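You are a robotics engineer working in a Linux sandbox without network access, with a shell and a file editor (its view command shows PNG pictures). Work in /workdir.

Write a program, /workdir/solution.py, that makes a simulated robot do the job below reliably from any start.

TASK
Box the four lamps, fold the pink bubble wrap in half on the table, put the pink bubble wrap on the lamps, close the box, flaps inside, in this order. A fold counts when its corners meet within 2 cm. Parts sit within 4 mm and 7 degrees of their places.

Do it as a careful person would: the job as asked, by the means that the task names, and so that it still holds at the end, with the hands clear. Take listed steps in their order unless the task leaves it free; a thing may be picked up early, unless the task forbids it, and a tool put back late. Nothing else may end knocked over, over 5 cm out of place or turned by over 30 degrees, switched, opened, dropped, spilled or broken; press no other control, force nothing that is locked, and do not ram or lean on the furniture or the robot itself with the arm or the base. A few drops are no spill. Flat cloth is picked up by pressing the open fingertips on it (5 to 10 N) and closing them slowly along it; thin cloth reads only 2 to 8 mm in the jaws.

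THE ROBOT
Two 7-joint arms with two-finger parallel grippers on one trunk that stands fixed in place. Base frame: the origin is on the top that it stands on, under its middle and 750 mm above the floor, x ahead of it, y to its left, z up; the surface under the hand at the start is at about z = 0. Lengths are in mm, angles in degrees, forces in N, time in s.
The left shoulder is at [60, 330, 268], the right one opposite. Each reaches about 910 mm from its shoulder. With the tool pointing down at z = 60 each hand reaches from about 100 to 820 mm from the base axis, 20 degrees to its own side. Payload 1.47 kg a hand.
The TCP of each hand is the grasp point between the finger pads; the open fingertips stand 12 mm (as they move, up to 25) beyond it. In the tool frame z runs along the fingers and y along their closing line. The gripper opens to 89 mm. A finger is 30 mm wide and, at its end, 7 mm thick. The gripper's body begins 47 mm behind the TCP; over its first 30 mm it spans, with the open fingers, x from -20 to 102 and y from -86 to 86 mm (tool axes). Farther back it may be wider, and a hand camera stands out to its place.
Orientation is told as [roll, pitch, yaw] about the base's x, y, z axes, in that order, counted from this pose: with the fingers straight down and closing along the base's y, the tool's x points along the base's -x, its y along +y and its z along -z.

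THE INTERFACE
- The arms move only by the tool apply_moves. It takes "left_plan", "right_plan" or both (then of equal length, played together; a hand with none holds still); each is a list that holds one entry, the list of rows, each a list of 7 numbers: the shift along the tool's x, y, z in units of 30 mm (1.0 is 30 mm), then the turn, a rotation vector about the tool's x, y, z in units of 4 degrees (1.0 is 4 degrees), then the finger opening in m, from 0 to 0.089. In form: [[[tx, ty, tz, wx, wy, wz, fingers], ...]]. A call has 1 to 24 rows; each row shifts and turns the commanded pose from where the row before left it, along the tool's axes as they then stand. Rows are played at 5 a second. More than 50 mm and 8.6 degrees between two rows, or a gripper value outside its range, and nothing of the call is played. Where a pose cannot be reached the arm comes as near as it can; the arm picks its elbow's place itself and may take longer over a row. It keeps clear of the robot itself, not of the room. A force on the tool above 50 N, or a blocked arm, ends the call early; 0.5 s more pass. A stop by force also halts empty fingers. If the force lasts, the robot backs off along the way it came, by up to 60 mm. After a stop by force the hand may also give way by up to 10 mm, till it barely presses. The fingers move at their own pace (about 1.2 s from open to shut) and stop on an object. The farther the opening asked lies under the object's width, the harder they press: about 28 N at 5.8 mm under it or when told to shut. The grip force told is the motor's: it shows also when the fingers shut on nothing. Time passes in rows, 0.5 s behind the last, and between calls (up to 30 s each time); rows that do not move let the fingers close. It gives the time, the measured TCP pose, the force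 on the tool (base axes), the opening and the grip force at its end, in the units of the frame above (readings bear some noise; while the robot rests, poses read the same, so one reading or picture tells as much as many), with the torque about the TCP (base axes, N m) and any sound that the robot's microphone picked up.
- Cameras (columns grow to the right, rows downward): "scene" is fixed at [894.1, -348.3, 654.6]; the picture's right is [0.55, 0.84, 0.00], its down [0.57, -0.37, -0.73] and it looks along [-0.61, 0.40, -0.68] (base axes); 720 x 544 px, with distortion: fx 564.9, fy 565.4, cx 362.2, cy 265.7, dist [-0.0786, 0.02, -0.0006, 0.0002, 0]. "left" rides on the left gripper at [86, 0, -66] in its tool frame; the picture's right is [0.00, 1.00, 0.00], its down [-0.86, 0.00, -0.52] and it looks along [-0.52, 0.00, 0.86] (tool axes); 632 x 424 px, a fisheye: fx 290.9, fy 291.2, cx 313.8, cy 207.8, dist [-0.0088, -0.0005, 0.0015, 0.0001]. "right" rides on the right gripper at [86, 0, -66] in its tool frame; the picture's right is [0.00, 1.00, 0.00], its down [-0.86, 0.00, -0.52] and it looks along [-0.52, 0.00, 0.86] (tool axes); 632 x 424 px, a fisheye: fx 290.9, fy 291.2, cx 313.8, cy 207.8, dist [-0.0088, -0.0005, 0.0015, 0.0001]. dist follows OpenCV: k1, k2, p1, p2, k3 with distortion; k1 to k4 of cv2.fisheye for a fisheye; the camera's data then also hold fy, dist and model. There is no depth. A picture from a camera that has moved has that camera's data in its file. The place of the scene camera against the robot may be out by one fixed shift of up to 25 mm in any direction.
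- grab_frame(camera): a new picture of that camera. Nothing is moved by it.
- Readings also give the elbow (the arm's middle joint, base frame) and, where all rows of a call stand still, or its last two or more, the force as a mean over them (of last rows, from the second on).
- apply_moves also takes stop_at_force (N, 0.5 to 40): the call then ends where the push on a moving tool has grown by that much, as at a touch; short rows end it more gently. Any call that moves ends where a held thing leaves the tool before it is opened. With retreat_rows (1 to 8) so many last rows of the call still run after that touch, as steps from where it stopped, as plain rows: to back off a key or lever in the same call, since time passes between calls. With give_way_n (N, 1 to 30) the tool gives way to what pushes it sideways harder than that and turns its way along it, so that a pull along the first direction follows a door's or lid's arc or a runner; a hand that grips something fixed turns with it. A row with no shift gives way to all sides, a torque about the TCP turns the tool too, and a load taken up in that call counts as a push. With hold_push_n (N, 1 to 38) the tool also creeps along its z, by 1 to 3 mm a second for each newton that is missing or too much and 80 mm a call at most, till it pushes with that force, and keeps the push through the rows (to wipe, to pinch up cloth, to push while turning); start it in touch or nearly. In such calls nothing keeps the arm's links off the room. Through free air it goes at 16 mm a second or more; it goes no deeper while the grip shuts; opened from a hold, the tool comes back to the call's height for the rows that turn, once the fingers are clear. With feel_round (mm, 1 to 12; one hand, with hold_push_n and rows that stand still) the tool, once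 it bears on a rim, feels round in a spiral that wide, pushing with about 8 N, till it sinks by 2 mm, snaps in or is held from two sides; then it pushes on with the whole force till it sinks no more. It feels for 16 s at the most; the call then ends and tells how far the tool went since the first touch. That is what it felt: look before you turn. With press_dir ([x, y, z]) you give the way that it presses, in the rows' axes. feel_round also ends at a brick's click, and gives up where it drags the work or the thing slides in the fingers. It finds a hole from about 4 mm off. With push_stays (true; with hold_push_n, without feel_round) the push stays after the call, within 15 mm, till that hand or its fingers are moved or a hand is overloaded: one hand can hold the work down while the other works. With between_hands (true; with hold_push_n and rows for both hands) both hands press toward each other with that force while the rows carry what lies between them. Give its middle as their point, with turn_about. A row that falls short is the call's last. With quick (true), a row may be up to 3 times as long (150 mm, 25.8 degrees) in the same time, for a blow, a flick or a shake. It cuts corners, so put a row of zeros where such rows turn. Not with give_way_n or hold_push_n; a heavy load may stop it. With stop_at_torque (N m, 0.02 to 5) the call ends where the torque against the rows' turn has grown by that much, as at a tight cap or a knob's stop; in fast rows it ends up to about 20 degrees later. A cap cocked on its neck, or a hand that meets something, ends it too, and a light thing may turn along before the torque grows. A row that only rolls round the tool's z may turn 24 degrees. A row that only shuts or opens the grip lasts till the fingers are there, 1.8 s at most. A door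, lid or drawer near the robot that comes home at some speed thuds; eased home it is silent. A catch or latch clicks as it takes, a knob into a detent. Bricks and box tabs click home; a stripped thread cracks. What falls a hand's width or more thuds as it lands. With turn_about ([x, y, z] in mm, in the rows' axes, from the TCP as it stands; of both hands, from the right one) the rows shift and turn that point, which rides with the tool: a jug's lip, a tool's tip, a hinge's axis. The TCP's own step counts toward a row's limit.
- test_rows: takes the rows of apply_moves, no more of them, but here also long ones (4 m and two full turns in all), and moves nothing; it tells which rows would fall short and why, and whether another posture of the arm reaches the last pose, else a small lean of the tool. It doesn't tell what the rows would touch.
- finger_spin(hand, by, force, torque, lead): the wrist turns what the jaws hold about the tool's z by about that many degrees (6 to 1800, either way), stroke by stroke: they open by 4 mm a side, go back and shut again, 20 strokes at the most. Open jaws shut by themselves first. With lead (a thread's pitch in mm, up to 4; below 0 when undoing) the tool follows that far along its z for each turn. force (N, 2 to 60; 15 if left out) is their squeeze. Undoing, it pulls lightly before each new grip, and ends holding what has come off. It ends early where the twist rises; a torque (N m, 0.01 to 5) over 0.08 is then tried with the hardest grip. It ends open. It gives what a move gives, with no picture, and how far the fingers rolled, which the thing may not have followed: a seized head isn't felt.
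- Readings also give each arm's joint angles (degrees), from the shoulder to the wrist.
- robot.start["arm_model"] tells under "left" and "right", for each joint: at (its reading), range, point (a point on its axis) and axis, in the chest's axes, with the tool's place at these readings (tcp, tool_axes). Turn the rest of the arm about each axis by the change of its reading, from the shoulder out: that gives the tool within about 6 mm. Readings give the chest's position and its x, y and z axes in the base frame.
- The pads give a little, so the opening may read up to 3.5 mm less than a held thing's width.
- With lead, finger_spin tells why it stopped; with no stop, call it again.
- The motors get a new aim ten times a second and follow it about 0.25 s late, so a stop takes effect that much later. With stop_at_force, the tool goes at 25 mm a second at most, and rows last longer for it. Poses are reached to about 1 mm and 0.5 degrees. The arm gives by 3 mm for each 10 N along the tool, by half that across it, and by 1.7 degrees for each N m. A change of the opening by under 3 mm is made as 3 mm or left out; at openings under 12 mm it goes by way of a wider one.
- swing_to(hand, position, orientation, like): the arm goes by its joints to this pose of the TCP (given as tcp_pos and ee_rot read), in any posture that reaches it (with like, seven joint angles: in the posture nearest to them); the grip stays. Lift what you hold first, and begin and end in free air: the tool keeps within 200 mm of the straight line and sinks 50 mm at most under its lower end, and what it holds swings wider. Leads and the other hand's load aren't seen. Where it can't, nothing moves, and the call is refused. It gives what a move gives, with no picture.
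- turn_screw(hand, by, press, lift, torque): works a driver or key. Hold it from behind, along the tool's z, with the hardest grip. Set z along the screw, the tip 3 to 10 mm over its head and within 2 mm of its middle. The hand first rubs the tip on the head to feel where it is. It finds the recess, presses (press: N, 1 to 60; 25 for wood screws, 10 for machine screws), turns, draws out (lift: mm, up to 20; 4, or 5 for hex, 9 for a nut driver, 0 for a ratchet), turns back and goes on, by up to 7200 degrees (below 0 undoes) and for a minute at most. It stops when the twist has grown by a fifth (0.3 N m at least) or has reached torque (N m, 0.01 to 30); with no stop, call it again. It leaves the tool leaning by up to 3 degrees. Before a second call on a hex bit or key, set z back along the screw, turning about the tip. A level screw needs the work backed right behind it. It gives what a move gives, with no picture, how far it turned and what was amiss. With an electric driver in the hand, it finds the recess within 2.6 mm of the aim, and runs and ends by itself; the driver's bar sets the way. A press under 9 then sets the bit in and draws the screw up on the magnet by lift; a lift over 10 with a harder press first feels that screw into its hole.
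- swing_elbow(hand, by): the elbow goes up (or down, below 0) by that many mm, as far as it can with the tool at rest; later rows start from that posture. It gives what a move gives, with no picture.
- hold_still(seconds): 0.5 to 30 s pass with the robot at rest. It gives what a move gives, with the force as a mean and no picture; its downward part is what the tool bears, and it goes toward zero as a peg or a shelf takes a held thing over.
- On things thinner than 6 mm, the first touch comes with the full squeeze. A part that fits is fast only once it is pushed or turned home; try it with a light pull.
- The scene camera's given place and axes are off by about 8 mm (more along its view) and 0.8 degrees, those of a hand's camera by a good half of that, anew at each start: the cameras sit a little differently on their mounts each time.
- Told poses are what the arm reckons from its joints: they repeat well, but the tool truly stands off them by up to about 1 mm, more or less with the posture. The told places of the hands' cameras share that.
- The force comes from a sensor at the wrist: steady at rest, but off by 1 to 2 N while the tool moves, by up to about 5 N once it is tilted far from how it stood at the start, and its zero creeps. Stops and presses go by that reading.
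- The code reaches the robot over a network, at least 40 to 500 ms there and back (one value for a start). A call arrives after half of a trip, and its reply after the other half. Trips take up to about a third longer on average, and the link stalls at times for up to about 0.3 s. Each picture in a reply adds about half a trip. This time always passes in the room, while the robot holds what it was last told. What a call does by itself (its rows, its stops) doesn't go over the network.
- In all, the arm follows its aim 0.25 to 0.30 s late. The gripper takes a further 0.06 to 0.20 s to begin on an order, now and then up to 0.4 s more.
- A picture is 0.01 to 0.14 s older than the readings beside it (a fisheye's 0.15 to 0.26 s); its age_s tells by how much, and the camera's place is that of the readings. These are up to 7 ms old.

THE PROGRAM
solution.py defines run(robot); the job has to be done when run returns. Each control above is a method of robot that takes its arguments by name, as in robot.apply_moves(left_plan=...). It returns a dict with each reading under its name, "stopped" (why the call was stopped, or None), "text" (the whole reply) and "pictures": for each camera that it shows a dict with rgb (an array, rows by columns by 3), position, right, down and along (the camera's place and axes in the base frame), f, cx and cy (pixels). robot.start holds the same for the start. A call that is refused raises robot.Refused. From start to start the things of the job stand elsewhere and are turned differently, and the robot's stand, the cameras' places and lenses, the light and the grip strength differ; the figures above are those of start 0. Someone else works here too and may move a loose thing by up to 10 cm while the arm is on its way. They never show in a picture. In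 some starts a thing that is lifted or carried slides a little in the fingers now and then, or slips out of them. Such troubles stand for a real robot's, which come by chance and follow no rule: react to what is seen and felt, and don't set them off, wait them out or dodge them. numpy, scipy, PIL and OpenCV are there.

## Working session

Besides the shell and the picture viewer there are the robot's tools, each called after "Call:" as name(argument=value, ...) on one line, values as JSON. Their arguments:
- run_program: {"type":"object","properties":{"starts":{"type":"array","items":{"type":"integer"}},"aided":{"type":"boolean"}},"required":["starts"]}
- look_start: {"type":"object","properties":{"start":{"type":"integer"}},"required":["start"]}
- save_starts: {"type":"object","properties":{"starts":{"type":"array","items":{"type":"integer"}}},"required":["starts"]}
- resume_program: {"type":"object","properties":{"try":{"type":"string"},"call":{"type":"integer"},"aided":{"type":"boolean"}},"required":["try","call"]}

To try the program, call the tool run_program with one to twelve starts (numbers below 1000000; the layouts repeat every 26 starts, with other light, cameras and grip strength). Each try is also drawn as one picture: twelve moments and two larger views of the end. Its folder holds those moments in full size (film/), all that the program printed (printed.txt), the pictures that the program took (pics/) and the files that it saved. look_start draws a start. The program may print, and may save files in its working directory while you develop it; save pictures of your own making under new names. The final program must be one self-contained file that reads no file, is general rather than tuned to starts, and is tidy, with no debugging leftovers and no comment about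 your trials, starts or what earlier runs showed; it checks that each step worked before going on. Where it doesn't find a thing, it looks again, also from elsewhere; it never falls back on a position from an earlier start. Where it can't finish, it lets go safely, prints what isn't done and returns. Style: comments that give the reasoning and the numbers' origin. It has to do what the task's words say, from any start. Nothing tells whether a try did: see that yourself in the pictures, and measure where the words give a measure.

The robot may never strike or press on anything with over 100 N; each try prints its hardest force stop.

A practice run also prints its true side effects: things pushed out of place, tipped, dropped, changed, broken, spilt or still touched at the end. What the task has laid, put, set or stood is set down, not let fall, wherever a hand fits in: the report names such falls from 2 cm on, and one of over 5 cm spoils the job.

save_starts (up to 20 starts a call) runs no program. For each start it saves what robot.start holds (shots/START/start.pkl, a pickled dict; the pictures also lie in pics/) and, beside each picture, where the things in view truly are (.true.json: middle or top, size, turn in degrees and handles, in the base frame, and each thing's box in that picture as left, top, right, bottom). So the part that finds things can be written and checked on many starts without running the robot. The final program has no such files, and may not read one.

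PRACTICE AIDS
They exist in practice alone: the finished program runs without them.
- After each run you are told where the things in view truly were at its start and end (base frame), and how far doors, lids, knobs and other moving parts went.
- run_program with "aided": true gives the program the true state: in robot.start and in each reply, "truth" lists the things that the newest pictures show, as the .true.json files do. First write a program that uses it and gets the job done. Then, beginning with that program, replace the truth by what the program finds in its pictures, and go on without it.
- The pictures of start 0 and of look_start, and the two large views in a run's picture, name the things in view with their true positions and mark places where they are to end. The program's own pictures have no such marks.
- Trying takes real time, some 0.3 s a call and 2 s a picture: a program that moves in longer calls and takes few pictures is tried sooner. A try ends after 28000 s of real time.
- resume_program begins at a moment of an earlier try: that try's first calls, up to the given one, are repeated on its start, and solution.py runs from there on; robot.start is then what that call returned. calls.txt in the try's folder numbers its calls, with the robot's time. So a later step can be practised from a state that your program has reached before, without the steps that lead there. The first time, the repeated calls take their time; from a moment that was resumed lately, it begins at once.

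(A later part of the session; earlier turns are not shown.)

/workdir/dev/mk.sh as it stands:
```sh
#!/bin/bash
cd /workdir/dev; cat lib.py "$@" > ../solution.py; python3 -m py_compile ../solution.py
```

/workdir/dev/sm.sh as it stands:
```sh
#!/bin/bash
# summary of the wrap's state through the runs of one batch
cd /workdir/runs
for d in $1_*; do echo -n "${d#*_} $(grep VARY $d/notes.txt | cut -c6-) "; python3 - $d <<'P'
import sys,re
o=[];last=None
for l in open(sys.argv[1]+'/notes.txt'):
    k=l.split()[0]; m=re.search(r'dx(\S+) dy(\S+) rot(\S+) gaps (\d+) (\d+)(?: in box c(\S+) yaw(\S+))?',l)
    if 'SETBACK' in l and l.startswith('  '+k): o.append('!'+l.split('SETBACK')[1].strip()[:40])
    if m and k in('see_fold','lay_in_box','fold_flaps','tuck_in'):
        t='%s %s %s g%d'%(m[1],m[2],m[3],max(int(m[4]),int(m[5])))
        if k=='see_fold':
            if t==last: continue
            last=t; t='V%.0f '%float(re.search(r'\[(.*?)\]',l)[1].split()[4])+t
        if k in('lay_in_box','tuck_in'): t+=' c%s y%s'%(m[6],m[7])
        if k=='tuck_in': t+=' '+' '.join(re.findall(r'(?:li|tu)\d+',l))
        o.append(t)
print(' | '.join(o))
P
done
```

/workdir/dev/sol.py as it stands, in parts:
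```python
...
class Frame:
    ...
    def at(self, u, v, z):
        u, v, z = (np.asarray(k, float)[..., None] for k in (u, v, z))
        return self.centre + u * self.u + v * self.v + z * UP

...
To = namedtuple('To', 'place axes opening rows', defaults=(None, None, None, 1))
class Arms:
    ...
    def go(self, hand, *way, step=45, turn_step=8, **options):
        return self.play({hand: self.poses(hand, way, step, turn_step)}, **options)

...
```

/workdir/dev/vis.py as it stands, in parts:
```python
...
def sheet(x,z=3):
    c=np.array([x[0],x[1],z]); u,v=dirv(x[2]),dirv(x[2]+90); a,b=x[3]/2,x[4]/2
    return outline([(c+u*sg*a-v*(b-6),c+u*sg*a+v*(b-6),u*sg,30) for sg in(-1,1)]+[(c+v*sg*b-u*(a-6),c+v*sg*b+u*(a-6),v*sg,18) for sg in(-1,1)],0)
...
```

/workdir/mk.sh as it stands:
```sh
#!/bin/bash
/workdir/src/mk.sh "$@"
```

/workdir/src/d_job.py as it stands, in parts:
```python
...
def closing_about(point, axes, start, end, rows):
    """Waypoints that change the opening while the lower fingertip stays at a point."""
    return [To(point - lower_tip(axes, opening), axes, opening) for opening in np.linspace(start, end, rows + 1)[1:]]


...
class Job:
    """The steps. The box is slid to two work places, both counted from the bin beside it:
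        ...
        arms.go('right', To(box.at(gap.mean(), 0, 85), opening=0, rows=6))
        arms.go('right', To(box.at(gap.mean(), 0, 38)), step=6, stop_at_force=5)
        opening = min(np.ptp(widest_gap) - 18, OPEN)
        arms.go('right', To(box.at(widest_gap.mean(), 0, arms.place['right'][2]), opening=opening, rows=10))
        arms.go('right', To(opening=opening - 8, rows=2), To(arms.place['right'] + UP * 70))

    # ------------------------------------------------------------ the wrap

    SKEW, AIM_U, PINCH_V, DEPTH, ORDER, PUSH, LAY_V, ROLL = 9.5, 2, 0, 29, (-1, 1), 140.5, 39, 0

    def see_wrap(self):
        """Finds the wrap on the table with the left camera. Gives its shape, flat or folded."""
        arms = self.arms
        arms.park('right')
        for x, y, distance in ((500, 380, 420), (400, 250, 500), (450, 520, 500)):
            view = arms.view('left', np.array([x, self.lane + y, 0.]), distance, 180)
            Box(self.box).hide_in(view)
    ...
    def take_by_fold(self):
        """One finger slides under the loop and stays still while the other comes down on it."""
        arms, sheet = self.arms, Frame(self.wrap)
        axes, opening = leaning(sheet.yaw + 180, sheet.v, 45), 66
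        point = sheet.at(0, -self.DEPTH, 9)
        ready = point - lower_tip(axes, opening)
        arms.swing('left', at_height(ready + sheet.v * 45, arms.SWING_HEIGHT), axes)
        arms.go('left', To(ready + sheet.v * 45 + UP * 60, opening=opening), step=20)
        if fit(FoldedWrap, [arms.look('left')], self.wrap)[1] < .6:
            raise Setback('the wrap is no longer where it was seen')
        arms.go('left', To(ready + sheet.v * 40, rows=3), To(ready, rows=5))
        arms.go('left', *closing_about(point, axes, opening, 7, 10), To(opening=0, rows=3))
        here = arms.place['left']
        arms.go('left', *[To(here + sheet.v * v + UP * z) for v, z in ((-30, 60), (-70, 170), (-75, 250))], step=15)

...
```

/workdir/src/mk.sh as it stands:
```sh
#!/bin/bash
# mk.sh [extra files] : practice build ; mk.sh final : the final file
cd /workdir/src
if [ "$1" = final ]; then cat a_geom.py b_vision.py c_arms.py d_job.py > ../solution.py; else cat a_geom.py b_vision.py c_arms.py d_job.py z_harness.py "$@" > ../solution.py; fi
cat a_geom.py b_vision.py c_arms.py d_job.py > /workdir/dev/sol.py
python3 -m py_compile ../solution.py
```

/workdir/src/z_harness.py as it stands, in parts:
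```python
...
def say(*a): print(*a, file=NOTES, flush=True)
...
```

```bash
cd /workdir; sed -n 412,462p src/d_job.py; for b in 050 052 053 057; do echo == $b; dev/sm.sh $b; done 2>/dev/null
```

```text
        arms.go('left', To(here - sheet.v * 12 + UP * 5), To(at_height(here - sheet.v * 12, 120)), To(opening=OPEN))
        self.wrap[:2] += sheet.v[:2] * 20

    def see_fold(self):
        """Looks at the folded wrap from straight above."""
        self.arms.park('right')
        view = self.arms.view('left', Frame(self.wrap).at(0, -75, 0), 280, 180)
        pose = locate(FoldedWrap, view, self.wrap)
        if pose is None:
            raise Setback('the wrap does not lie folded')
        self.wrap = pose
        return view

    def pinch_middle(self):
        """Pinched up in its middle, the sheet hangs in two equal halves."""
        arms = self.arms
        # Pinched square, this sheet hangs askew; a turn of the jaws by 12 degrees evens that out.
        skew = self.SKEW
        arms.swing('left', at_height(self.wrap, arms.SWING_HEIGHT), pointing_down(self.wrap[2] + 180 + skew))
        pose = locate(FlatWrap, arms.look('left'), self.wrap)
        if pose is None or apart(pose, self.wrap) > 30:
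            raise Setback('the wrap is no longer where it was seen')
        self.wrap, opening = pose, 60
        axes = pointing_down(pose[2] + 180 + skew)
        spot = Frame(pose).at(0, self.PINCH_V, 0)
        arms.go('left', To(spot + UP * 80, axes, opening), To(spot + UP * (tip(opening) + 14)))
        arms.go('left', To(spot + UP * (tip(opening) - 5)), step=3, stop_at_force=3)
        seen, support = fit(FlatWrap, [arms.look('left')], pose)
        if support < .35 or apart(seen, pose) > 5:
            raise Setback('the wrap is no longer where it was seen')
        arms.go('left', To(), To(opening=0, rows=12), To(rows=2), hold_push_n=7)
        arms.go('left', To(arms.place['left'] + UP * 180, pointing_down(180)), step=20)
        if not self.holds_wrap(arms.look('left')):
            raise Setback('the wrap did not come up with the fingers')

    def holds_wrap(self, view):
        """The fold of a held sheet runs from between the fingertips toward the camera."""
        arms = self.arms
        x, z = np.meshgrid(np.arange(25., 70, 3), np.arange(10., 30, 3))
        points = arms.tcp('left') + np.stack([x, np.zeros(x.shape), z], -1) @ arms.tool_axes('left').T
        flat = fit(FlatWrap, [view], self.wrap[:3])[1] > .6
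        return view.share(points, Camera.pink) > .5 and not flat

    def lay_folded(self):
        """The hanging edges touch the table together; the hand then draws the fold away and down."""
        arms = self.arms
        # Beyond where the open lid will lie (to 410 from the lane), and short of the other things.
        fold = Frame([540, self.lane + 545, 0])
        axes = leaning(180, fold.v, 45)

        def tips_at(v, z):
== 050
start104  start131  start158  start185  start212  start239  == 052
start305 10.0 29.0 -1 V138 -10 -10 +3 g16 | -6 -7 +12 g15 c(4,-6) y-2 | -5 +0 +17 g13 | -2 -3 +22 g15 c(3,0) y0 li1 tu88
start332 10.0 29.0 -1 V136 -4 -7 +10 g13 | -4 +1 +14 g11 c(4,-6) y-2 | -2 +6 +19 g17 | -3 +2 +19 g14 c(4,0) y0 li0 tu87
start359 12.0 24.0 -1 V135 -15 -3 +0 g17 | -7 -5 +8 g12 c(4,-6) y-1 | -4 -3 +16 g12 | -2 -8 +21 g19 c(4,-1) y-2 li0 tu87
start386 10.0 29.0 1 V137 -11 -10 +3 g17 | -9 -5 +10 g14 c(2,-5) y-3 | +1 +2 +24 g15 | +0 -3 +22 g15 c(5,-5) y-2 li0 tu88
start413 12.0 24.0 -1 V137 -15 -12 +0 g20 | -6 +1 +12 g11 c(4,2) y0 | -3 +7 +18 g18 | -0 +4 +24 g18 c(2,7) y0 li0 tu87
start440 12.0 29.0 1 V133 -24 +4 -9 g26 | -10 -4 +5 g13 c(3,-11) y0 | -6 +0 +12 g11 | -5 -4 +14 g13 c(4,-9) y-2 li0 tu88
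start467 10.0 29.0 1 V132 -8 +7 +10 g16 | -8 +2 +11 g13 c(3,-8) y-3 | +3 +6 +28 g21 | +2 +2 +27 g21 c(4,-8) y-4 li0 tu87
start494 10.0 29.0 1 V138 -11 -8 +2 g15 | -6 -6 +11 g13 c(4,-8) y-2 | -0 +2 +21 g14 | -0 -2 +20 g12 c(4,-10) y-3 li0 tu88
start521 10.0 29.0 -1 V131 -2 +4 +14 g13 | -1 -3 +16 g11 c(5,-14) y-2 | -3 +4 +19 g16 | -2 +2 +19 g14 c(-1,-9) y0 li1 tu88
start548 12.0 29.0 -1 V137 -9 -10 +5 g16 | -10 -6 +11 g15 c(2,-7) y-2 | -3 +2 +21 g15 | -2 +0 +23 g14 c(2,0) y-2 li0 tu88
start575 12.0 29.0 -1 V138 -15 -10 +1 g19 | -9 -12 +7 g19 c(3,-6) y0 | -2 -6 +17 g15 | -2 -10 +22 g21 c(3,1) y0 li1 tu88
start602 10.0 29.0 -1 V131 -7 +6 +9 g14 | -4 +1 +16 g12 c(5,-15) y-3 | -4 +5 +18 g17 | -2 +2 +18 g15 c(-2,-11) y-2 li0 tu88
== 053
start629 9.5 0.0 fake 3 V135 -4 -6 +9 g13 | V133 -4 +10 +15 g20 | -2 +4 +17 g15 c(4,-11) y-2 | -3 +10 +21 g23 | -2 +10 +23 g23 c(2,-7) y-1 li0 tu87
start656 9.5 140.5 fake 2 !the box is not to be seen under the lamp | !the box is not to be seen under the lamp | !the box is not to be seen under the lamp | !the box is not to be seen under the lamp | !the box is not to be seen under the lamp | !the box is not to be seen under the lamp | !the box is not to be seen under the lamp
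start683 8.0 140.5 fake 4 !the lamp is not in the fingers | V134 +6 +4 +19 g16 | +10 +5 +26 g22 c(2,-6) y-7 | +3 +8 +22 g20 | +4 +4 +22 g17 c(-7,1) y-6 li0 tu87
start710 9.5 140.5 fake 1 !the box is not to be seen under the lamp | V133 -2 +10 +17 g20 | !the wrap is no longer where it was seen | -6 +4 +15 g15 c(3,-13) y-3 | -5 +10 +19 g22 | -4 +8 +23 g22 c(-1,-8) y-1 li0 tu88
start737 9.5 0.0 fake 2 V138 -2 -8 +10 g13 | V134 -2 +6 +13 g14 | +1 +3 +16 g12 c(7,-2) y-1 | -4 +8 +13 g16 | -2 +4 +19 g16 c(2,4) y0 li0 tu87
start764 8.0 140.5 fake 5 V136 +4 -4 +18 g15 | +0 -5 +10 g11 c(5,-9) y-1 | -2 +0 +11 g9 | -0 -2 +17 g11 c(4,-3) y-1 li0 tu87
start791 8.0 0.0 fake 1 !the box is not to be seen under the lamp | V134 +5 +4 +20 g16 | V135 +6 +7 +22 g20 | !the wrap is no longer where it was seen | +10 +6 +25 g22 c(0,-8) y-6 | +4 +8 +19 g20 | +3 +6 +19 g17 c(-3,0) y-6 li0 tu88
start818 8.0 140.5 fake 1 !the box is not to be seen under the lamp | V136 +2 -6 +10 g11 | !the wrap is no longer where it was seen | +6 +6 +18 g17 c(8,-7) y-2 | -0 +10 +12 g18 | +3 +8 +17 g18 c(-1,-3) y0 li1 tu88
start845 9.5 140.5 fake 5 V133 -3 +9 +12 g16 | +2 +3 +18 g13 c(5,-2) y-3 | +1 +6 +21 g18 | +2 +4 +22 g16 c(2,5) y-2 li1 tu88
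start872 8.0 0.0 fake 3 !swing_to was refused: it found no way th | !swing_to was refused: it found no way th | !swing_to was refused: it found no way th | !swing_to was refused: it found no way th | !swing_to was refused: it found no way th | !swing_to was refused: it found no way th | !swing_to was refused: it found no way th
start899 8.0 140.5 fake 2 V131 +0 +4 +15 g14 | +18 -8 +33 g34 c(-16,16) y0 | +8 +6 +31 g23 | +10 +4 +33 g23 c(-2,21) y-6 li19 tu23 | !the lid does not stay shut | !swing_to was refused: it found no way th | !swing_to was refused: it found no way th | !swing_to was refused: it found no way th
start926 8.0 140.5 fake 3 V139 +0 -5 +6 g8 | +8 -1 +16 g13 c(5,-5) y-3 | +0 +5 +10 g12 | +1 +2 +13 g10 c(-4,0) y-2 li1 tu88
== 057
start1046  V132 -6 +6 +11 g14 | -6 +3 +14 g14 c(2,-11) y-3 | -4 +7 +18 g19 | -4 +5 +20 g17 c(1,-8) y-1 li1 tu88
start1048  V136 -2 -7 +12 g13 | -4 -4 +9 g10 c(6,-8) y0 | -4 +3 +14 g13 | -3 -2 +18 g12 c(5,-2) y0 li0 tu88
start1049  V131 -4 +6 +12 g14 | -6 -4 +10 g12 c(5,-10) y-1 | -2 +4 +20 g16 | -0 +2 +23 g15 c(4,-6) y-1 li0 tu87
start1050  V132 +2 +4 +18 g14 | +4 -1 +22 g14 c(5,-7) y-5 | +1 +6 +22 g18 | +2 +4 +25 g18 c(-3,-2) y-3 li1 tu88
start1051  V134 -5 -7 +8 g13 | -2 -4 +13 g11 c(5,-5) y-1 | -4 +2 +17 g13 | -2 -1 +22 g13 c(4,1) y0 li0 tu88
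start1052  V136 -3 -14 +10 g19 | -4 -8 +10 g14 c(4,-11) y-2 | -3 +4 +18 g16 | -0 +2 +23 g15 c(2,-4) y-2 li0 tu87
start1054  V134 +0 -4 +13 g12 | +2 +4 +18 g14 c(9,-3) y-1 | -4 +6 +13 g16 | -2 +4 +18 g15 c(3,0) y0 li0 tu87
start1055  V133 -2 +9 +14 g18 | -2 +7 +16 g17 c(3,-9) y-3 | -2 +10 +19 g21 | -2 +6 +21 g18 c(-4,-6) y-3 li0 tu87
start1056  V131 -6 +6 +12 g15 | -6 +1 +12 g12 c(4,-7) y-2 | -4 +6 +19 g18 | -2 +2 +23 g16 c(3,-3) y-2 li0 tu88
start1057  V138 +0 -7 +10 g12 | +0 +2 +9 g9 c(7,-6) y0 | -6 +8 +8 g15 | -6 +4 +9 g13 c(3,1) y1 li0 tu88
start1058  V136 -2 -8 +10 g13 | +0 +2 +15 g11 c(7,-1) y0 | -3 +6 +15 g16 | -1 +4 +19 g16 c(3,3) y1 li0 tu88
start1060  V132 -1 +4 +16 g14 | -1 +5 +18 g16 c(5,-7) y-1 | -2 +10 +22 g23 | -0 +9 +26 g24 c(4,-5) y-2 li0 tu87
```

```bash
cd /workdir/runs; ls | tail -12; for d in 058* 059* 060* 061*; do echo == $d; grep '^W' $d/trace.txt | cut -c1-170 | head -24; done
```

```text
057_start1052
057_start1054
057_start1055
057_start1056
057_start1057
057_start1058
057_start1060
058_start1060
059_start1055
060_start1052
061_start1060
062_start1060
== 058_start1060
== 059_start1055
== 060_start1052
== 061_start1060
W 245 lay_in_box wrap top263 dx-2 dy-36 rot+5 gaps 43 48 in box c(4,-42) yaw6 (-78,-56,136) (-77,-95,155) (86,-70,151) (77,-36,118)
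W 246 lay_in_box wrap top263 dx-2 dy-32 rot+2 gaps 37 47 in box c(3,-42) yaw6 (-79,-56,137) (-78,-90,152) (86,-68,151) (76,-36,117)
W 247 lay_in_box wrap top263 dx+0 dy-33 rot+4 gaps 39 47 in box c(3,-42) yaw6 (-80,-54,137) (-77,-90,152) (86,-68,151) (76,-36,117)
W 249 lay_in_box wrap top79 dx+4 dy+0 rot+21 gaps 12 12 in box c(7,-8) yaw0 (-73,-75,38) (-68,-86,37) (95,-66,50) (91,-77,46)
W 250 lay_in_box wrap top87 dx-1 dy-4 rot+14 gaps 11 7 in box c(6,-13) yaw-1 (-73,-74,38) (-75,-85,37) (89,-74,49) (91,-78,44)
W 251 lay_in_box wrap top85 dx-0 dy+6 rot+17 gaps 6 16 in box c(6,-7) yaw-1 (-74,-74,38) (-74,-78,42) (90,-62,50) (91,-78,45)
W 252 lay_in_box wrap top85 dx-0 dy+6 rot+17 gaps 6 16 in box c(6,-7) yaw-1 (-74,-74,38) (-74,-78,42) (90,-62,50) (91,-78,45)
W 261 fold_flap wrap top82 dx-2 dy+6 rot+21 gaps 9 19 in box c(4,-9) yaw1 (-71,-81,38) (-72,-86,46) (90,-58,53) (94,-76,45)
W 262 fold_flap wrap top82 dx-2 dy+6 rot+21 gaps 9 19 in box c(4,-10) yaw1 (-71,-81,38) (-72,-86,46) (90,-58,53) (94,-76,45)
W 263 fold_flap wrap top84 dx-1 dy+6 rot+21 gaps 9 19 in box c(4,-10) yaw1 (-71,-81,38) (-72,-86,46) (91,-58,53) (94,-76,45)
W 264 fold_flap wrap top81 dx-0 dy+6 rot+25 gaps 23 20 in box c(5,-8) yaw0 (-72,-79,40) (-71,-86,62) (90,-58,53) (93,-77,45)
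W 265 fold_flap wrap top80 dx-1 dy+6 rot+23 gaps 11 20 in box c(5,-8) yaw0 (-72,-79,39) (-72,-85,48) (90,-58,53) (93,-77,45)
W 266 fold_flap wrap top81 dx-1 dy+6 rot+23 gaps 7 20 in box c(5,-8) yaw0 (-72,-79,39) (-72,-85,43) (90,-58,53) (93,-77,45)
W 267 fold_flap wrap top80 dx-1 dy+7 rot+22 gaps 6 20 in box c(5,-8) yaw0 (-71,-79,38) (-72,-84,41) (90,-58,53) (93,-77,44)
W 268 fold_flap wrap top80 dx-1 dy+7 rot+22 gaps 6 20 in box c(5,-9) yaw0 (-71,-79,37) (-72,-84,41) (90,-58,53) (93,-77,44)
W 272 fold_flap wrap top89 dx+1 dy+8 rot+25 gaps 7 22 in box c(5,-8) yaw0 (-72,-78,36) (-70,-83,40) (92,-55,54) (93,-77,47)
W 273 fold_flap wrap top89 dx+1 dy+8 rot+25 gaps 7 22 in box c(5,-8) yaw0 (-72,-78,36) (-70,-83,40) (92,-55,54) (93,-77,47)
W 274 fold_flap wrap top89 dx+1 dy+8 rot+25 gaps 7 22 in box c(5,-8) yaw0 (-72,-78,36) (-70,-83,40) (92,-55,54) (93,-77,47)
W 275 fold_flap wrap top89 dx+1 dy+8 rot+25 gaps 7 22 in box c(5,-8) yaw0 (-72,-78,36) (-70,-83,40) (92,-55,54) (93,-77,47)
W 276 fold_flap wrap top68 dx-2 dy+9 rot+18 gaps 6 19 in box c(4,-8) yaw2 (-70,-82,35) (-73,-83,40) (90,-57,50) (94,-76,44)
W 277 fold_flap wrap top66 dx-2 dy+8 rot+18 gaps 5 18 in box c(4,-8) yaw2 (-70,-82,36) (-73,-84,40) (90,-58,50) (94,-76,45)
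W 278 fold_flap wrap top66 dx-2 dy+8 rot+18 gaps 5 18 in box c(4,-8) yaw2 (-70,-82,36) (-73,-84,40) (90,-58,50) (94,-76,45)
W 279 fold_flap wrap top74 dx-0 dy+11 rot+22 gaps 5 23 in box c(5,-8) yaw2 (-70,-82,35) (-70,-83,40) (92,-53,50) (95,-76,45)
W 280 fold_flap wrap top74 dx-0 dy+11 rot+22 gaps 5 23 in box c(5,-8) yaw2 (-70,-82,35) (-70,-83,40) (92,-53,50) (95,-76,45)
```

```bash
cd /workdir/runs; grep -n 'take_by_fold\|lay_in_box' 057_start1060/notes.txt 057_start1055/notes.txt 057_start1050/notes.txt | cut -c1-220; cat ../src/res.py ../src/r_state.py; tail -3 057_start1060/calls.txt
```

```text
057_start1060/notes.txt:58:  take_by_fold 235-243 t457 [537.  434.7   1.9 174.  132.6] w6.9 wrap top276 dx-4 dy-28 rot+1 gaps 34 42
057_start1060/notes.txt:61:  lay_in_box 243-251 t478  wrap top85 dx-1 dy+5 rot+18 gaps 5 16 in box c(5,-7) yaw-1 (-74,-73,39) (-75,-77,42) (89,-62,50) (91,-78,45) boxerr [-0.   0.3  0.4] le181 li185 ri152 tu68
057_start1055/notes.txt:54:  take_by_fold 216-224 t377 [537.2 296.2  -2.7 174.  133.6] w6.8 wrap top276 dx-10 dy-34 rot-13 gaps 35 55
057_start1055/notes.txt:57:  lay_in_box 224-232 t397  wrap top87 dx-2 dy+7 rot+16 gaps 5 17 in box c(3,-9) yaw-3 (-79,-73,38) (-82,-74,42) (83,-68,50) (86,-84,44) boxerr [ 0.8 -0.7  0.2] le181 li186 ri153 tu68
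057_start1050/notes.txt:54:  take_by_fold 216-224 t411 [537.1 346.1   0.4 174.4 132.1] w6.8 wrap top276 dx+2 dy-30 rot+7 gaps 38 43
057_start1050/notes.txt:57:  lay_in_box 224-232 t432  wrap top87 dx+4 dy-1 rot+22 gaps 14 12 in box c(5,-7) yaw-5 (-80,-64,41) (-76,-77,40) (88,-70,50) (84,-80,45) boxerr [-0.3 -0.3 -0.2] le181 li184 ri153 tu68
#!/usr/bin/env python3
# res.py body.py RUN:CALL ... : builds a practice solution that resumes with the saved state and runs body(job)
import sys,pickle,base64,subprocess,re,zlib
S=[]
for a in sys.argv[2:]:
    r,c=a.split(':'); st=pickle.load(open(f'/workdir/runs/{r}/states.pkl','rb')); k=max(n for n in st if n!='model' and n<=int(c)); d=dict(st[k])
    d['model']=st.get('model') or {k:pickle.load(open('/workdir/shots/%s/start.pkl'%r.split('start')[1],'rb'))[k] for k in ('arm_model','chest position')}
    d['clock']=[float(l.split()[1]) for l in open(f'/workdir/runs/{r}/calls.txt') if l.split()[0]==c][0]; d['name']=a; d['n']=int(c); print(a,k,d['at'],d['clock']); S.append(d)
open('/workdir/src/r_state.py','w').write(open(sys.argv[1]).read()+'''
import base64, zlib
SAVED = pickle.loads(zlib.decompress(base64.b64decode(%r)))
def run(robot):
    global NOTES, NAME
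    NOTES = open('notes.txt', 'w'); tap = Tap(robot); first = tap.hold_still(seconds=.5)
    d = min(SAVED, key=lambda d: abs(first['clock']-.9-d['clock'])); NAME = d['name']; print(NAME); tap.n += d['n']; STATES['model'] = d['model']
    tap.start = {**first, **d['model']}; job = Job(tap)
    job.bin, job.box, job.wrap, job.lane = d['bin'], d['box'], d['wrap'], d['lane']; job.closing = d.get('closing', False); job.arms.opening.update(d['opening'])
    for h, c in d['cams'].items(): vars(job.arms.cameras[h]).update(c)
    try: body(job)
    except Setback as e: print('SETBACK', e)
'''%base64.b64encode(zlib.compress(pickle.dumps(S))).decode())
subprocess.run(['/workdir/src/mk.sh','r_state.py'])
def body(job):
    arms = job.arms
    job.lay_in_box(); box = Box(job.box)
    axes = leaning(box.yaw + 180, box.v, 45)
    def at(u, v, z): return To(box.at(u, v, z) - axes[:, 2] * tip(0), axes, 0)
    say('S start', wst())
    for u, v, z, k in ((10, 45, 70, 14), (10, 45, 70, 20), (10, 45, 66, 28)):
        arms.go('left', at(u, v, 110)._replace(rows=5), at(u, v, z)._replace(rows=5)); say('S down', wst())
        arms.go('left', at(u, v - k, z), step=4); say('S drawn', wst())
        arms.go('left', at(u, v - k, 110), step=10); say('S up', u, v, z, k, wst())

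import base64, zlib
SAVED = pickle.loads(zlib.decompress(base64.b64decode('eJzlmXlUFEcexwcBQRY8IrIxRo6NGg5BLlEJ0GVQ20DEA4NRITAMDc0wDOMcIBIUFRR0PIitxmMlhqeJR/DKGo1Ht66KCCJxSRAjBFGDohLPEDcatrqrGgYEh+yu7+W99B/zeupXx69+Xd/+fao6y2xtmoNEuKIY50zGWd9DqmX0VgppenSiMjo2ZS6jN41NVDJ6O6UuWZXuES1LUVMeyTqFNlGqVkvTGb11tJqSpSg1WrVOpmXWMHpzoSajt1DGoSprmFBJDhNsEsssZaYxzqEmoaY5DG2pN4/TpqsovkmP+NFMXi6ymupNApiwsLCQFngJP6ESLRObF/xqS0Mfk02PdODThBVeC6/N48bfGi6fvc2WY6AZegl9pS1oK34s2locqSf8Y5sX7DnK9tyh/JZMEHj5s0qTbcMAuTU1fcm8S8SIllkuA3wSwNCrH81yY+LBgf7lTpJnsUDo0yxNLVV10qk56tR5oFX/h55ns8A4VWXSCtcMsI+Z6a58s4UI9h/2jYylQOmyyld6MzG4M4VUSTG0ub6nRiZVSNVw3nS/9jOnBzw/72BL2spmX9GKKI5ZAmvpLWSKFE2iMoHJ01ukqCglf8s/NzMFFa9laBd6eLClBF+ohbk6MYFuZwIRQDDp9GYyabKGb0/78p2YJ6folNoXhLH3vrc/3TC0jl3X99kiN50psA+7P+vf681Ac9P+HAeTs0T2D7/0n56+haW2LpclJlxkhZlbwfkmxqqlWiqOyYVBTUmJ62SIHjkoHr4vjkdesKXnXhD0alPlcRRWlVRBddEd9LivZVWhymbWOhZYVRXmuu0RPNLRo/kpE13Pc0fE8sDe30i4XjM2hzpZmHIhK89+NNi6mVifpVx2cVgdOzy1P3Xy2Bliu7f1dvuWSwTfKz0hlyY7dyQMel3XZBdUd3634DU9ret6Equ/HcvSph4THNXxjySOUgiPuJdUnRzd9hc9cVGzUL4kF1hlFagqrCI5L89CeDuHBPbOj0+uinQhQcwE23lXySISmPoIFwmmfIUqA9kKFV+bgitFqkyg+K6E3qg6YbWQAN9QQmmUBJdGZRmUdl7XUqwb/4nRujM4sS54UV3opSolUakVvQRh4hhaNAYprn6qG2bOQ4zGnKZ4/oI384Ub1JqIx6WaQbieWlsGr/PIrKsU/pAgYyWul2w4thHzPE/sWqYW14u5JowCJ2kmnZuoEecoutx2w94z6Ij94dIXuwre20QSt08c29Zvc137ORIVCaMHZ7ITSeJk5fCALXc4km3K/ybsrfN+qPWlTduuhTdfIIm7izNC3hhzgiQKa9b/7Ca/icyNT3olHdbPJ9mq5bvnWO9fRxLVTi0eE29+hszVG/hrI2wd3lxebbeUJFz96m+/HuyOzPgPyfrscPV8z1tKEqLnFHwRKhLjKGGWeeii9KZamYrpPDqcO3oYlL6XNiVFES2dS7VGSIyHQYQM3WgtFUcnCewPipDopVjaFl9KJ74/+TeGWvBs7AeHpt7OcSCBiyApWxI45tjzRSSY/mBVpPPjf5Ls0zL8SKc3Id1x0sFQiM4/U7T2j60vOrOjsrgXK6sLc2R/pBhOPVuUmIE7IPYgkgSnckELCMwZbqCsdBp37peFHdTs7r75w6u4z0BRv0kByEzRS7oUFdFOVPVQKuy+2STRGBpVJrs/toOoznx7Yef5LdkkAevMCNrlRxI/Bfj18zVrRK1vHDUpVHrsJ4mGNK9Vp80WkkTBg+srl82pRa0bxgmaJIkb+917R5gNJNkjvAjLq3Hri/d3/NqQDOvFXxj74JWqDmNPM+d7H0ESk6CsF5R+ZLBc6VUGaqLzUTSu47UYiLUKpvZESqLXdNQPES4qAA+CRgzvoN7WoY06BFNYbxlNabSOKsgt2sQUpSBv4jD2JUuMPlChBcorDjKOLImBnqP3pt5MKU2mGH0/z5GjojVaqVrr5enn6e/t68PoTZRM6EPdC8j1+UxrmtMt8oLEOen9Qvm1mekgqnjQydt2i7gxdnfkV27bGSXOEogQUxZ5F1M288Gb9xK2ztDFcBYbFj6YsOsMMXGdv8/fxyeA8CtDls3Ijwef61wtmlq6QZywU+f+HhOTDpRkgbPTA1/dtEgN4r0HNN5sMedO1Oz8YR0kzovL39B+vr89cQrcl/F4S0hAtOolQ2S9UYjkI5NYLp3UDOHR6asxxTHODUSF7tc+b8sGAPvDziGHIz8n/Kav9TqiP8K6FY49FW763cuByL5LrYLoCaeNQyT0uO/Jx86RpY4H2CzbInKfRQGGyB/5Kd/tep6jJpyjD3jdYyOqacuYnn3Agt7Fv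37y19/YmC8Cnh0GZ1nJjAUlB6fVE+NGnrsWVMUhiHyUSz/u3JGn0OusJUOC+kaWCV7LJSYSSddVJZtMj4Him5gjaUW3CBKE1aMExgEpzGwwc3Gjt6IbEK1EaY9zFZnpPVc+/WXA3Pa2cPPnJEjRnCnmOWWZQSoa9a7IgKViGjQzMKtjcGuFmAY1nMHYRsy6W7iUqsD1kmT/DUESd7x++WS1ex1J1I7feo5b/EpHgozZGXfyl9EkW7sIfJXlq4RUeGtu5bOHB5H5evjKh5PkdjBdwZy375QPyZbVjHit4HgaymYNB4VOYbJ7Z+qiHWusSQL2kXz6uzGo9Y2YsXmjQoth64oPs/9x5Ux7NmOnxE6C2fApSQDxprsEqbuDQ0+JMDY1HEWnewSJR+6CIFlgYCZEL8XSLghS7mAinLTAVYUXKwc8MCCOLsI7tOh8LD2XVqz8KZLfx0GhjROIk5I7oX7+wCqTu7a5+L+hJOeOWYHLDMAPUnnPoPWoA5g0M4rEPVw/oQHW0FzcedJT3FpjuIczYk41wWNT2DUgx/Km5D5tM2xdH88tFLSK7zg4uad5rYYCgwyY+EVw+xmyFe+nB1YvkEGBDbLc2EM3FG7lLM5C7oxD5uuuGzyP29yFEuHFqfyYJMrQpg3TJPcav4GBUnLrYf3O1x9AmkQrB9OksJzg/q/hRslg22vHSEJlsHTZiHs9Vxz6GupPVerywZZBvQyWrjwAzVAUlzxIXL663zC+U3octSkY3+WgLSptWCkXd1h4NOR4a2lrPeyDUc+6wEq2RNyOinzZhpX0ERKk5Qul9NF2LDlypL+3ty9DHw+te1kkWV/it+fOxnRQ1xRSv6toMbfE/stQf2+jJCnXwGBClHh2emC55FYmmO7g6fplUzw3we/c3iH+VUTYyQjXq4oEMNSjae3ezfHg03Puk9VvyIzCJO7X+YJ6w0qzz7JAc1Tl4oBtCuCeVrBT42YDFNIAm5DlFDC5kF2aNET6PE/6fgzKVbmal8uTcj300hhSiiF6aBc39W5YCzv+2tpyy+vWnPPu67WpF+6zm2+1OM4s5IhJv41gVtd8y46fPXeA/cb6l0OVdZtGBdGyKqNUiZ0WTiejlAWsY87tqYqKvQgs5avRtOXrOwU8gznbFk/2kTxpIHxHFow4WG0LfJrPlTzy6wOcrpBLPZqL2eyYea7bs66wXOmeuyYtnNC9fAtsmysv6Aoe5duFvi0vbQ4JMotsRKi501htydP1RxxPWR3/fbQZzKADFM6Zf1vZHyI5N3HDHp2AjzItV6HcB6asxi9q2WD0cvsT0iYYJqJM2kDx2ASfGQrmdx9iyNQdxfXUawzMqfdw5/RM3Frxo8FppxFzhgd+NnGmeJQYMRX+Ptq8ztPf6CUkcbOiP496HWjzNDpIIdkTIY/uXRpXQbI/8YcgmoHI/P1Z4UAGQmtxPY+jJLvj8cwDFR/ibNfoeArmxukkcXnHmr/U1f6LJKqZPZNtsieh1jXW+9feuroPtoaJdP2KKST7/hrtUfn8f6PWseJJRryYe7pLmxm+OOIy/Aw4DxydF9EmO/vy1IHlFtGtIyM3xNI22ow3zJuil2JpV7RZIqbryWMxUhL5vM6mQdqsxYeY0XY4k7ss4wVnBbd1mLI4aYDw9YCSl/7xabPy/0abQ1tp0wmrIMXPQAVvZeHWGdn4gc9xMaTNfNw6KVX8dPCk++ZU8WFQoryTKsQZ1vwO2pQ5LOvVoxau9mWXDz+e+WUH2iwXV00N/O1b6gJpM3jtwp5DajBt6n5+5tTiAXmRF9DFPEibI/hPA/6YNtFJJaTN6JSLDg9ukOzBoswIxSMHTJu8mp58D+sJ3yJSSfY1ww8C/uIHgec3SvIfO9DmTXH5ptriFUm9jmM+TaTNxs5os/Vjg7/B0ETHTxDtt3Av8szYISbbRpvH0VIRaFPnKLTvSJvekDZH8rR5VUd5/AfxDIzp')))
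def run(robot):
    global NOTES, NAME
    NOTES = open('notes.txt', 'w'); tap = Tap(robot); first = tap.hold_still(seconds=.5)
    d = min(SAVED, key=lambda d: abs(first['clock']-.9-d['clock'])); NAME = d['name']; print(NAME); tap.n += d['n']; STATES['model'] = d['model']
    tap.start = {**first, **d['model']}; job = Job(tap)
    job.bin, job.box, job.wrap, job.lane = d['bin'], d['box'], d['wrap'], d['lane']; job.closing = d.get('closing', False); job.arms.opening.update(d['opening'])
    for h, c in d['cams'].items(): vars(job.arms.cameras[h]).update(c)
    try: body(job)
    except Setback as e: print('SETBACK', e)
305 664.1 s swing_to
306 665.5 s hold_still
307 666.0 s grab_frame
```

```bash
cd /workdir/src; PYTHONPATH=../dev python3 - <<'E'
s=open('d_job.py').read()
s=s.replace("""        point = sheet.at(0, -self.DEPTH, 9)
""","""        point = sheet.at(0, -self.DEPTH + self.K, 9)
""")
s=s.replace("""        arms.go('left', *closing_about(point, axes, opening, 7, 10), To(opening=0, rows=3))
""","""        way = closing_about(point, axes, opening, 7, 10)
        arms.go('left', *[to._replace(place=to.place - sheet.v * np.interp(to.opening, (13, 48), (self.K, 0))) for to in way], To(opening=0, rows=3))
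""")
s=s.replace("SKEW, AIM_U, PINCH_V, DEPTH, ORDER, PUSH, LAY_V, ROLL = 9.5, 2, 0, 29, (-1, 1), 140.5, 39, 0","SKEW, AIM_U, PINCH_V, DEPTH, ORDER, PUSH, LAY_V, ROLL, K = 9.5, 4, 0, 31, (-1, 1), 140.5, 39, 0, 8")
open('d_job.py','w').write(s)
E
cat > ../x/v4.py <<'E'
def vary(robot):
    rng = np.random.default_rng(int(abs(robot.start['left_tcp_pos'][0])*10+abs(robot.start['right_tcp_pos'][1])*10+robot.start['pictures']['scene']['f']*100))
    Job.SKEW = float(rng.choice([7, 8.5])); say('VARY', Job.SKEW, Job.K)
E
cd ..; ./mk.sh ../x/v4.py
```

```text
(no output)
```

Call:
run_program(starts=[1100,1101,1102,1103,1104,1105,1106,1107,1108,1109,1110,1111], aided=true)

```text
start 1100: the program ran to its end; ended at 531 s after 288 calls; force stops 0; side effects: none; picture: runs/063_start1100/film.png
truly, at the start (base frame, mm): mailer box middle [388.0, -192.0, 30.0], turned -71.0 degrees; long wrapped lamp middle [364.0, 251.0, 21.0], turned -92.0 degrees; short wrapped lamp middle [319.0, 177.0, 21.0], turned -95.0 degrees; long wrapped lamp middle [295.0, 109.0, 21.0], turned -90.0 degrees; long wrapped lamp middle [304.0, 4.0, 21.0], turned -85.0 degrees; pink bubble wrap middle [540.0, 115.0, 2.0], its own corners [[458.0, 270.0, 2.0], [458.0, -40.0, 3.0], [622.0, -40.0, 2.0], [622.0, 270.0, 2.0]], 100% lying open; table top [350.0, 50.0, 0.0], turned -90.0 degrees; lamps top [388.0, -192.0, 45.0], turned -71.0 degrees; mailer box left flap middle [346.0, -61.0, 58.0], turned to 180.1 degrees (shut 0.0, open 180.0); mailer box lid middle [558.0, -134.0, 60.0], turned to 180.9 degrees (shut 0.0, open 180.0); white weighing tray middle [295.0, 358.0, 13.0], turned -90.0 degrees; mailer box right flap middle [433.0, -317.0, 76.0], turned to 152.1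 degrees (shut 0.0, open 180.0); mailer box tuck flap middle [647.0, -103.0, 74.0], turned to 68.0 degrees (shut 90.0, open 0.0); green pass sticker middle [350.0, 459.0, 1.0], turned -70.0 degrees; marker pen middle [460.0, 470.0, 9.0], turned -70.0 degrees; green pass sticker middle [300.0, 455.0, 1.0], turned -80.0 degrees
truly, at the end (base frame, mm): mailer box middle [480.0, -77.0, 30.0], turned 0.0 degrees; long wrapped lamp middle [551.0, -79.0, 24.0], turned 0.0 degrees; short wrapped lamp middle [462.0, -78.0, 24.0], turned -3.0 degrees; long wrapped lamp middle [509.0, -78.0, 24.0], turned -3.0 degrees; long wrapped lamp middle [408.0, -75.0, 24.0], turned 4.0 degrees; pink bubble wrap middle [479.0, -81.0, 49.0], its own corners [[396.0, -146.0, 41.0], [399.0, -156.0, 44.0], [564.0, -143.0, 50.0], [561.0, -156.0, 45.0]], 48% lying open; table top [350.0, 50.0, 0.0], turned -90.0 degrees; lamps top [480.0, -77.0, 45.0], turned 0.0 degrees; mailer box left flap middle [417.0, -74.0, 59.0], turned to 1.0 degrees (shut 0.0, open 180.0); mailer box lid middle [480.0, -75.0, 62.0], turned to 0.3 degrees (shut 0.0, open 180.0); mailer box right flap middle [543.0, -74.0, 59.0], turned to 1.0 degrees (shut 0.0, open 180.0); mailer box tuck flap middle [479.0, -163.0, 47.0], turned to 87.4 degrees (shut 90.0, open 0.0); parcel scale tare button middle [237.0, 591.0, 19.0], slid to -0.0 (shut 0.0, open 2.0); parcel scale middle [345.0, 665.0, 9.0], turned -90.0 degrees; green pass sticker middle [250.0, 451.0, 1.0], turned -90.0 degrees; green pass sticker middle [300.0, 455.0, 1.0], turned -80.0 degrees
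truly, parts that move: mailer box left flap turns from 0 (shut) to 180 (open) degrees: 180.1 at the start, -0 to 180.6 on the way, 1 at the end; mailer box lid turns from 0 (shut) to 180 (open) degrees: 180.9 at the start, 0.3 to 186.2 on the way, 0.3 at the end; mailer box right flap turns from 0 (shut) to 180 (open) degrees: 152.1 at the start, -0 to 152.6 on the way, 1 at the end; mailer box tuck flap turns from 90 (shut) to 0 (open) degrees: 68 at the start, 26.6 to 87.4 on the way, 87.4 at the end; parcel scale tare button slides from 0 (shut) to 2 (open) mm: -0 at the start, -0 to -0 on the way, -0 at the end
Done.
END wrap top57 dx+2 dy+2 rot+22 gaps 11 14 in box c(-1,-4) yaw-3

start 1101: the program ran to its end; ended at 579 s after 297 calls; force stops 0; side effects: none; picture: runs/063_start1101/film.png
truly, at the start (base frame, mm): mailer box middle [296.0, -216.0, 30.0], turned -95.0 degrees; long wrapped lamp middle [280.0, 202.0, 21.0], turned -91.0 degrees; short wrapped lamp middle [310.0, 130.0, 21.0], turned -88.0 degrees; long wrapped lamp middle [307.0, 63.0, 21.0], turned -88.0 degrees; long wrapped lamp middle [345.0, -4.0, 21.0], turned -88.0 degrees; pink bubble wrap middle [540.0, 65.0, 2.0], its own corners [[458.0, 220.0, 2.0], [457.0, -90.0, 3.0], [622.0, -90.0, 2.0], [623.0, 220.0, 2.0]], 100% lying open; table top [350.0, 0.0, 0.0], turned -90.0 degrees; lamps top [296.0, -216.0, 45.0], turned -95.0 degrees; mailer box left flap middle [311.0, -80.0, 58.0], turned to 180.1 degrees (shut 0.0, open 180.0); mailer box lid middle [475.0, -233.0, 60.0], turned to 180.9 degrees (shut 0.0, open 180.0); white weighing tray middle [295.0, 308.0, 13.0], turned -90.0 degrees; mailer box right flap middle [286.0, -349.0, 76.0], turned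 to 152.1 degrees (shut 0.0, open 180.0); mailer box tuck flap middle [568.0, -241.0, 74.0], turned to 68.0 degrees (shut 90.0, open 0.0); marker pen middle [460.0, 420.0, 9.0], turned -70.0 degrees; green pass sticker middle [350.0, 408.0, 1.0], turned -70.0 degrees; green pass sticker middle [300.0, 405.0, 1.0], turned -80.0 degrees
truly, at the end (base frame, mm): mailer box middle [481.0, -124.0, 30.0], turned -1.0 degrees; long wrapped lamp middle [553.0, -126.0, 24.0], turned 0.0 degrees; short wrapped lamp middle [462.0, -127.0, 24.0], turned -4.0 degrees; long wrapped lamp middle [509.0, -126.0, 24.0], turned -3.0 degrees; long wrapped lamp middle [409.0, -123.0, 24.0], turned 3.0 degrees; pink bubble wrap middle [482.0, -126.0, 49.0], its own corners [[402.0, -194.0, 41.0], [401.0, -200.0, 45.0], [565.0, -186.0, 50.0], [567.0, -201.0, 45.0]], 50% lying open; table top [350.0, 0.0, 0.0], turned -90.0 degrees; lamps top [481.0, -124.0, 45.0], turned -1.0 degrees; mailer box left flap middle [419.0, -121.0, 59.0], turned to 1.0 degrees (shut 0.0, open 180.0); mailer box lid middle [481.0, -122.0, 62.0], turned to 0.0 degrees (shut 0.0, open 180.0); mailer box right flap middle [544.0, -122.0, 59.0], turned to 1.0 degrees (shut 0.0, open 180.0); mailer box tuck flap middle [480.0, -211.0, 46.0], turned to 87.1 degrees (shut 90.0, open 0.0); parcel scale tare button middle [238.0, 541.0, 19.0], slid to -0.0 (shut 0.0, open 2.0); parcel scale middle [345.0, 615.0, 9.0], turned -90.0 degrees; green pass sticker middle [250.0, 401.0, 1.0], turned -90.0 degrees; green pass sticker middle [300.0, 405.0, 1.0], turned -80.0 degrees
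truly, parts that move: mailer box left flap turns from 0 (shut) to 180 (open) degrees: 180.1 at the start, -0 to 180.6 on the way, 1 at the end; mailer box lid turns from 0 (shut) to 180 (open) degrees: 180.9 at the start, 0 to 187.4 on the way, 0 at the end; mailer box right flap turns from 0 (shut) to 180 (open) degrees: 152.1 at the start, -0 to 152.7 on the way, 1 at the end; mailer box tuck flap turns from 90 (shut) to 0 (open) degrees: 68 at the start, -0 to 87.1 on the way, 87.1 at the end; parcel scale tare button slides from 0 (shut) to 2 (open) mm: -0 at the start, -0 to -0 on the way, -0 at the end; print key slides from 0 (shut) to 3 (open) mm: -0 at the start, -0 to -0 on the way, -0 at the end
Done.
END wrap top57 dx-1 dy+4 rot+20 gaps 7 16 in box c(1,-1) yaw-1 (

start 1102: the program ran to its end; ended at 559 s after 288 calls; force stops 0; side effects: none; picture: runs/063_start1102/film.png
truly, at the start (base frame, mm): mailer box middle [408.0, -187.0, 30.0], turned -18.0 degrees; long wrapped lamp middle [303.0, 254.0, 21.0], turned -94.0 degrees; short wrapped lamp middle [342.0, 181.0, 21.0], turned -93.0 degrees; long wrapped lamp middle [296.0, 109.0, 21.0], turned -88.0 degrees; long wrapped lamp middle [345.0, 22.0, 21.0], turned -93.0 degrees; pink bubble wrap middle [540.0, 115.0, 2.0], its own corners [[458.0, 270.0, 2.0], [458.0, -40.0, 3.0], [622.0, -40.0, 2.0], [623.0, 270.0, 2.0]], 100% lying open; table top [350.0, 50.0, 0.0], turned -90.0 degrees; lamps top [408.0, -187.0, 45.0], turned -18.0 degrees; mailer box left flap middle [279.0, -141.0, 58.0], turned to 180.1 degrees (shut 0.0, open 180.0); mailer box lid middle [465.0, -16.0, 60.0], turned to 180.9 degrees (shut 0.0, open 180.0); mailer box right flap middle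 [535.0, -227.0, 76.0], turned to 152.1 degrees (shut 0.0, open 180.0); mailer box tuck flap middle [494.0, 73.0, 74.0], turned to 68.0 degrees (shut 90.0, open 0.0); white weighing tray middle [295.0, 358.0, 13.0], turned -90.0 degrees; green pass sticker middle [350.0, 458.0, 1.0], turned -70.0 degrees; marker pen middle [460.0, 470.0, 9.0], turned -70.0 degrees; green pass sticker middle [300.0, 455.0, 1.0], turned -80.0 degrees
truly, at the end (base frame, mm): mailer box middle [479.0, -87.0, 30.0], turned -1.0 degrees; long wrapped lamp middle [551.0, -89.0, 24.0], turned 0.0 degrees; short wrapped lamp middle [461.0, -89.0, 24.0], turned -3.0 degrees; long wrapped lamp middle [508.0, -89.0, 24.0], turned -3.0 degrees; long wrapped lamp middle [407.0, -81.0, 24.0], turned 3.0 degrees; pink bubble wrap middle [476.0, -89.0, 49.0], its own corners [[386.0, -145.0, 42.0], [391.0, -157.0, 45.0], [556.0, -155.0, 50.0], [549.0, -170.0, 45.0]], 50% lying open; table top [350.0, 50.0, 0.0], turned -90.0 degrees; lamps top [479.0, -87.0, 45.0], turned -1.0 degrees; mailer box left flap middle [416.0, -84.0, 59.0], turned to 1.0 degrees (shut 0.0, open 180.0); mailer box lid middle [479.0, -85.0, 62.0], turned to 0.2 degrees (shut 0.0, open 180.0); mailer box right flap middle [542.0, -85.0, 59.0], turned to 1.0 degrees (shut 0.0, open 180.0); parcel scale tare button middle [238.0, 591.0, 19.0], slid to -0.0 (shut 0.0, open 2.0); parcel scale middle [345.0, 665.0, 9.0], turned -90.0 degrees; green pass sticker middle [250.0, 451.0, 1.0], turned -90.0 degrees; green pass sticker middle [300.0, 455.0, 1.0], turned -80.0 degrees; sticker sheet middle [300.0, 455.0, 0.0], turned -86.0 degrees
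truly, parts that move: mailer box left flap turns from 0 (shut) to 180 (open) degrees: 180.1 at the start, -0 to 180.6 on the way, 1 at the end; mailer box lid turns from 0 (shut) to 180 (open) degrees: 180.9 at the start, 0.2 to 186.5 on the way, 0.2 at the end; mailer box right flap turns from 0 (shut) to 180 (open) degrees: 152.1 at the start, -0 to 152.7 on the way, 1 at the end; mailer box tuck flap turns from 90 (shut) to 0 (open) degrees: 68 at the start, 14.3 to 87.3 on the way, 87.3 at the end; parcel scale tare button slides from 0 (shut) to 2 (open) mm: -0 at the start, -0 to -0 on the way, -0 at the end
Done.
END wrap top57 dx+5 dy+2 rot+26 gaps 13 17 in box c(-2,-2) yaw-7

start 1103: the program ran to its end; ended at 565 s after 303 calls; force stops 0; side effects: none; picture: runs/063_start1103/film.png
truly, at the start (base frame, mm): mailer box middle [307.0, -281.0, 30.0], turned -55.0 degrees; long wrapped lamp middle [321.0, 154.0, 21.0], turned -93.0 degrees; short wrapped lamp middle [274.0, 78.0, 21.0], turned -90.0 degrees; long wrapped lamp middle [296.0, 14.0, 21.0], turned -86.0 degrees; long wrapped lamp middle [272.0, -72.0, 21.0], turned -90.0 degrees; pink bubble wrap middle [540.0, 15.0, 2.0], its own corners [[458.0, 170.0, 2.0], [457.0, -140.0, 3.0], [622.0, -140.0, 2.0], [623.0, 170.0, 2.0]], 100% lying open; table top [350.0, -50.0, 0.0], turned -90.0 degrees; lamps top [307.0, -281.0, 45.0], turned -55.0 degrees; mailer box lid middle [455.0, -179.0, 60.0], turned to 180.9 degrees (shut 0.0, open 180.0); mailer box tuck flap middle [532.0, -126.0, 74.0], turned to 68.0 degrees (shut 90.0, open 0.0); mailer box right flap middle [384.0, -389.0, 76.0], turned to 152.1 degrees (shut 0.0, open 180.0); mailer box left flap middle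 [231.0, -167.0, 58.0], turned to 180.1 degrees (shut 0.0, open 180.0); white weighing tray middle [295.0, 258.0, 13.0], turned -90.0 degrees; marker pen middle [460.0, 370.0, 9.0], turned -70.0 degrees; green pass sticker middle [350.0, 358.0, 1.0], turned -70.0 degrees; green pass sticker middle [300.0, 355.0, 1.0], turned -80.0 degrees
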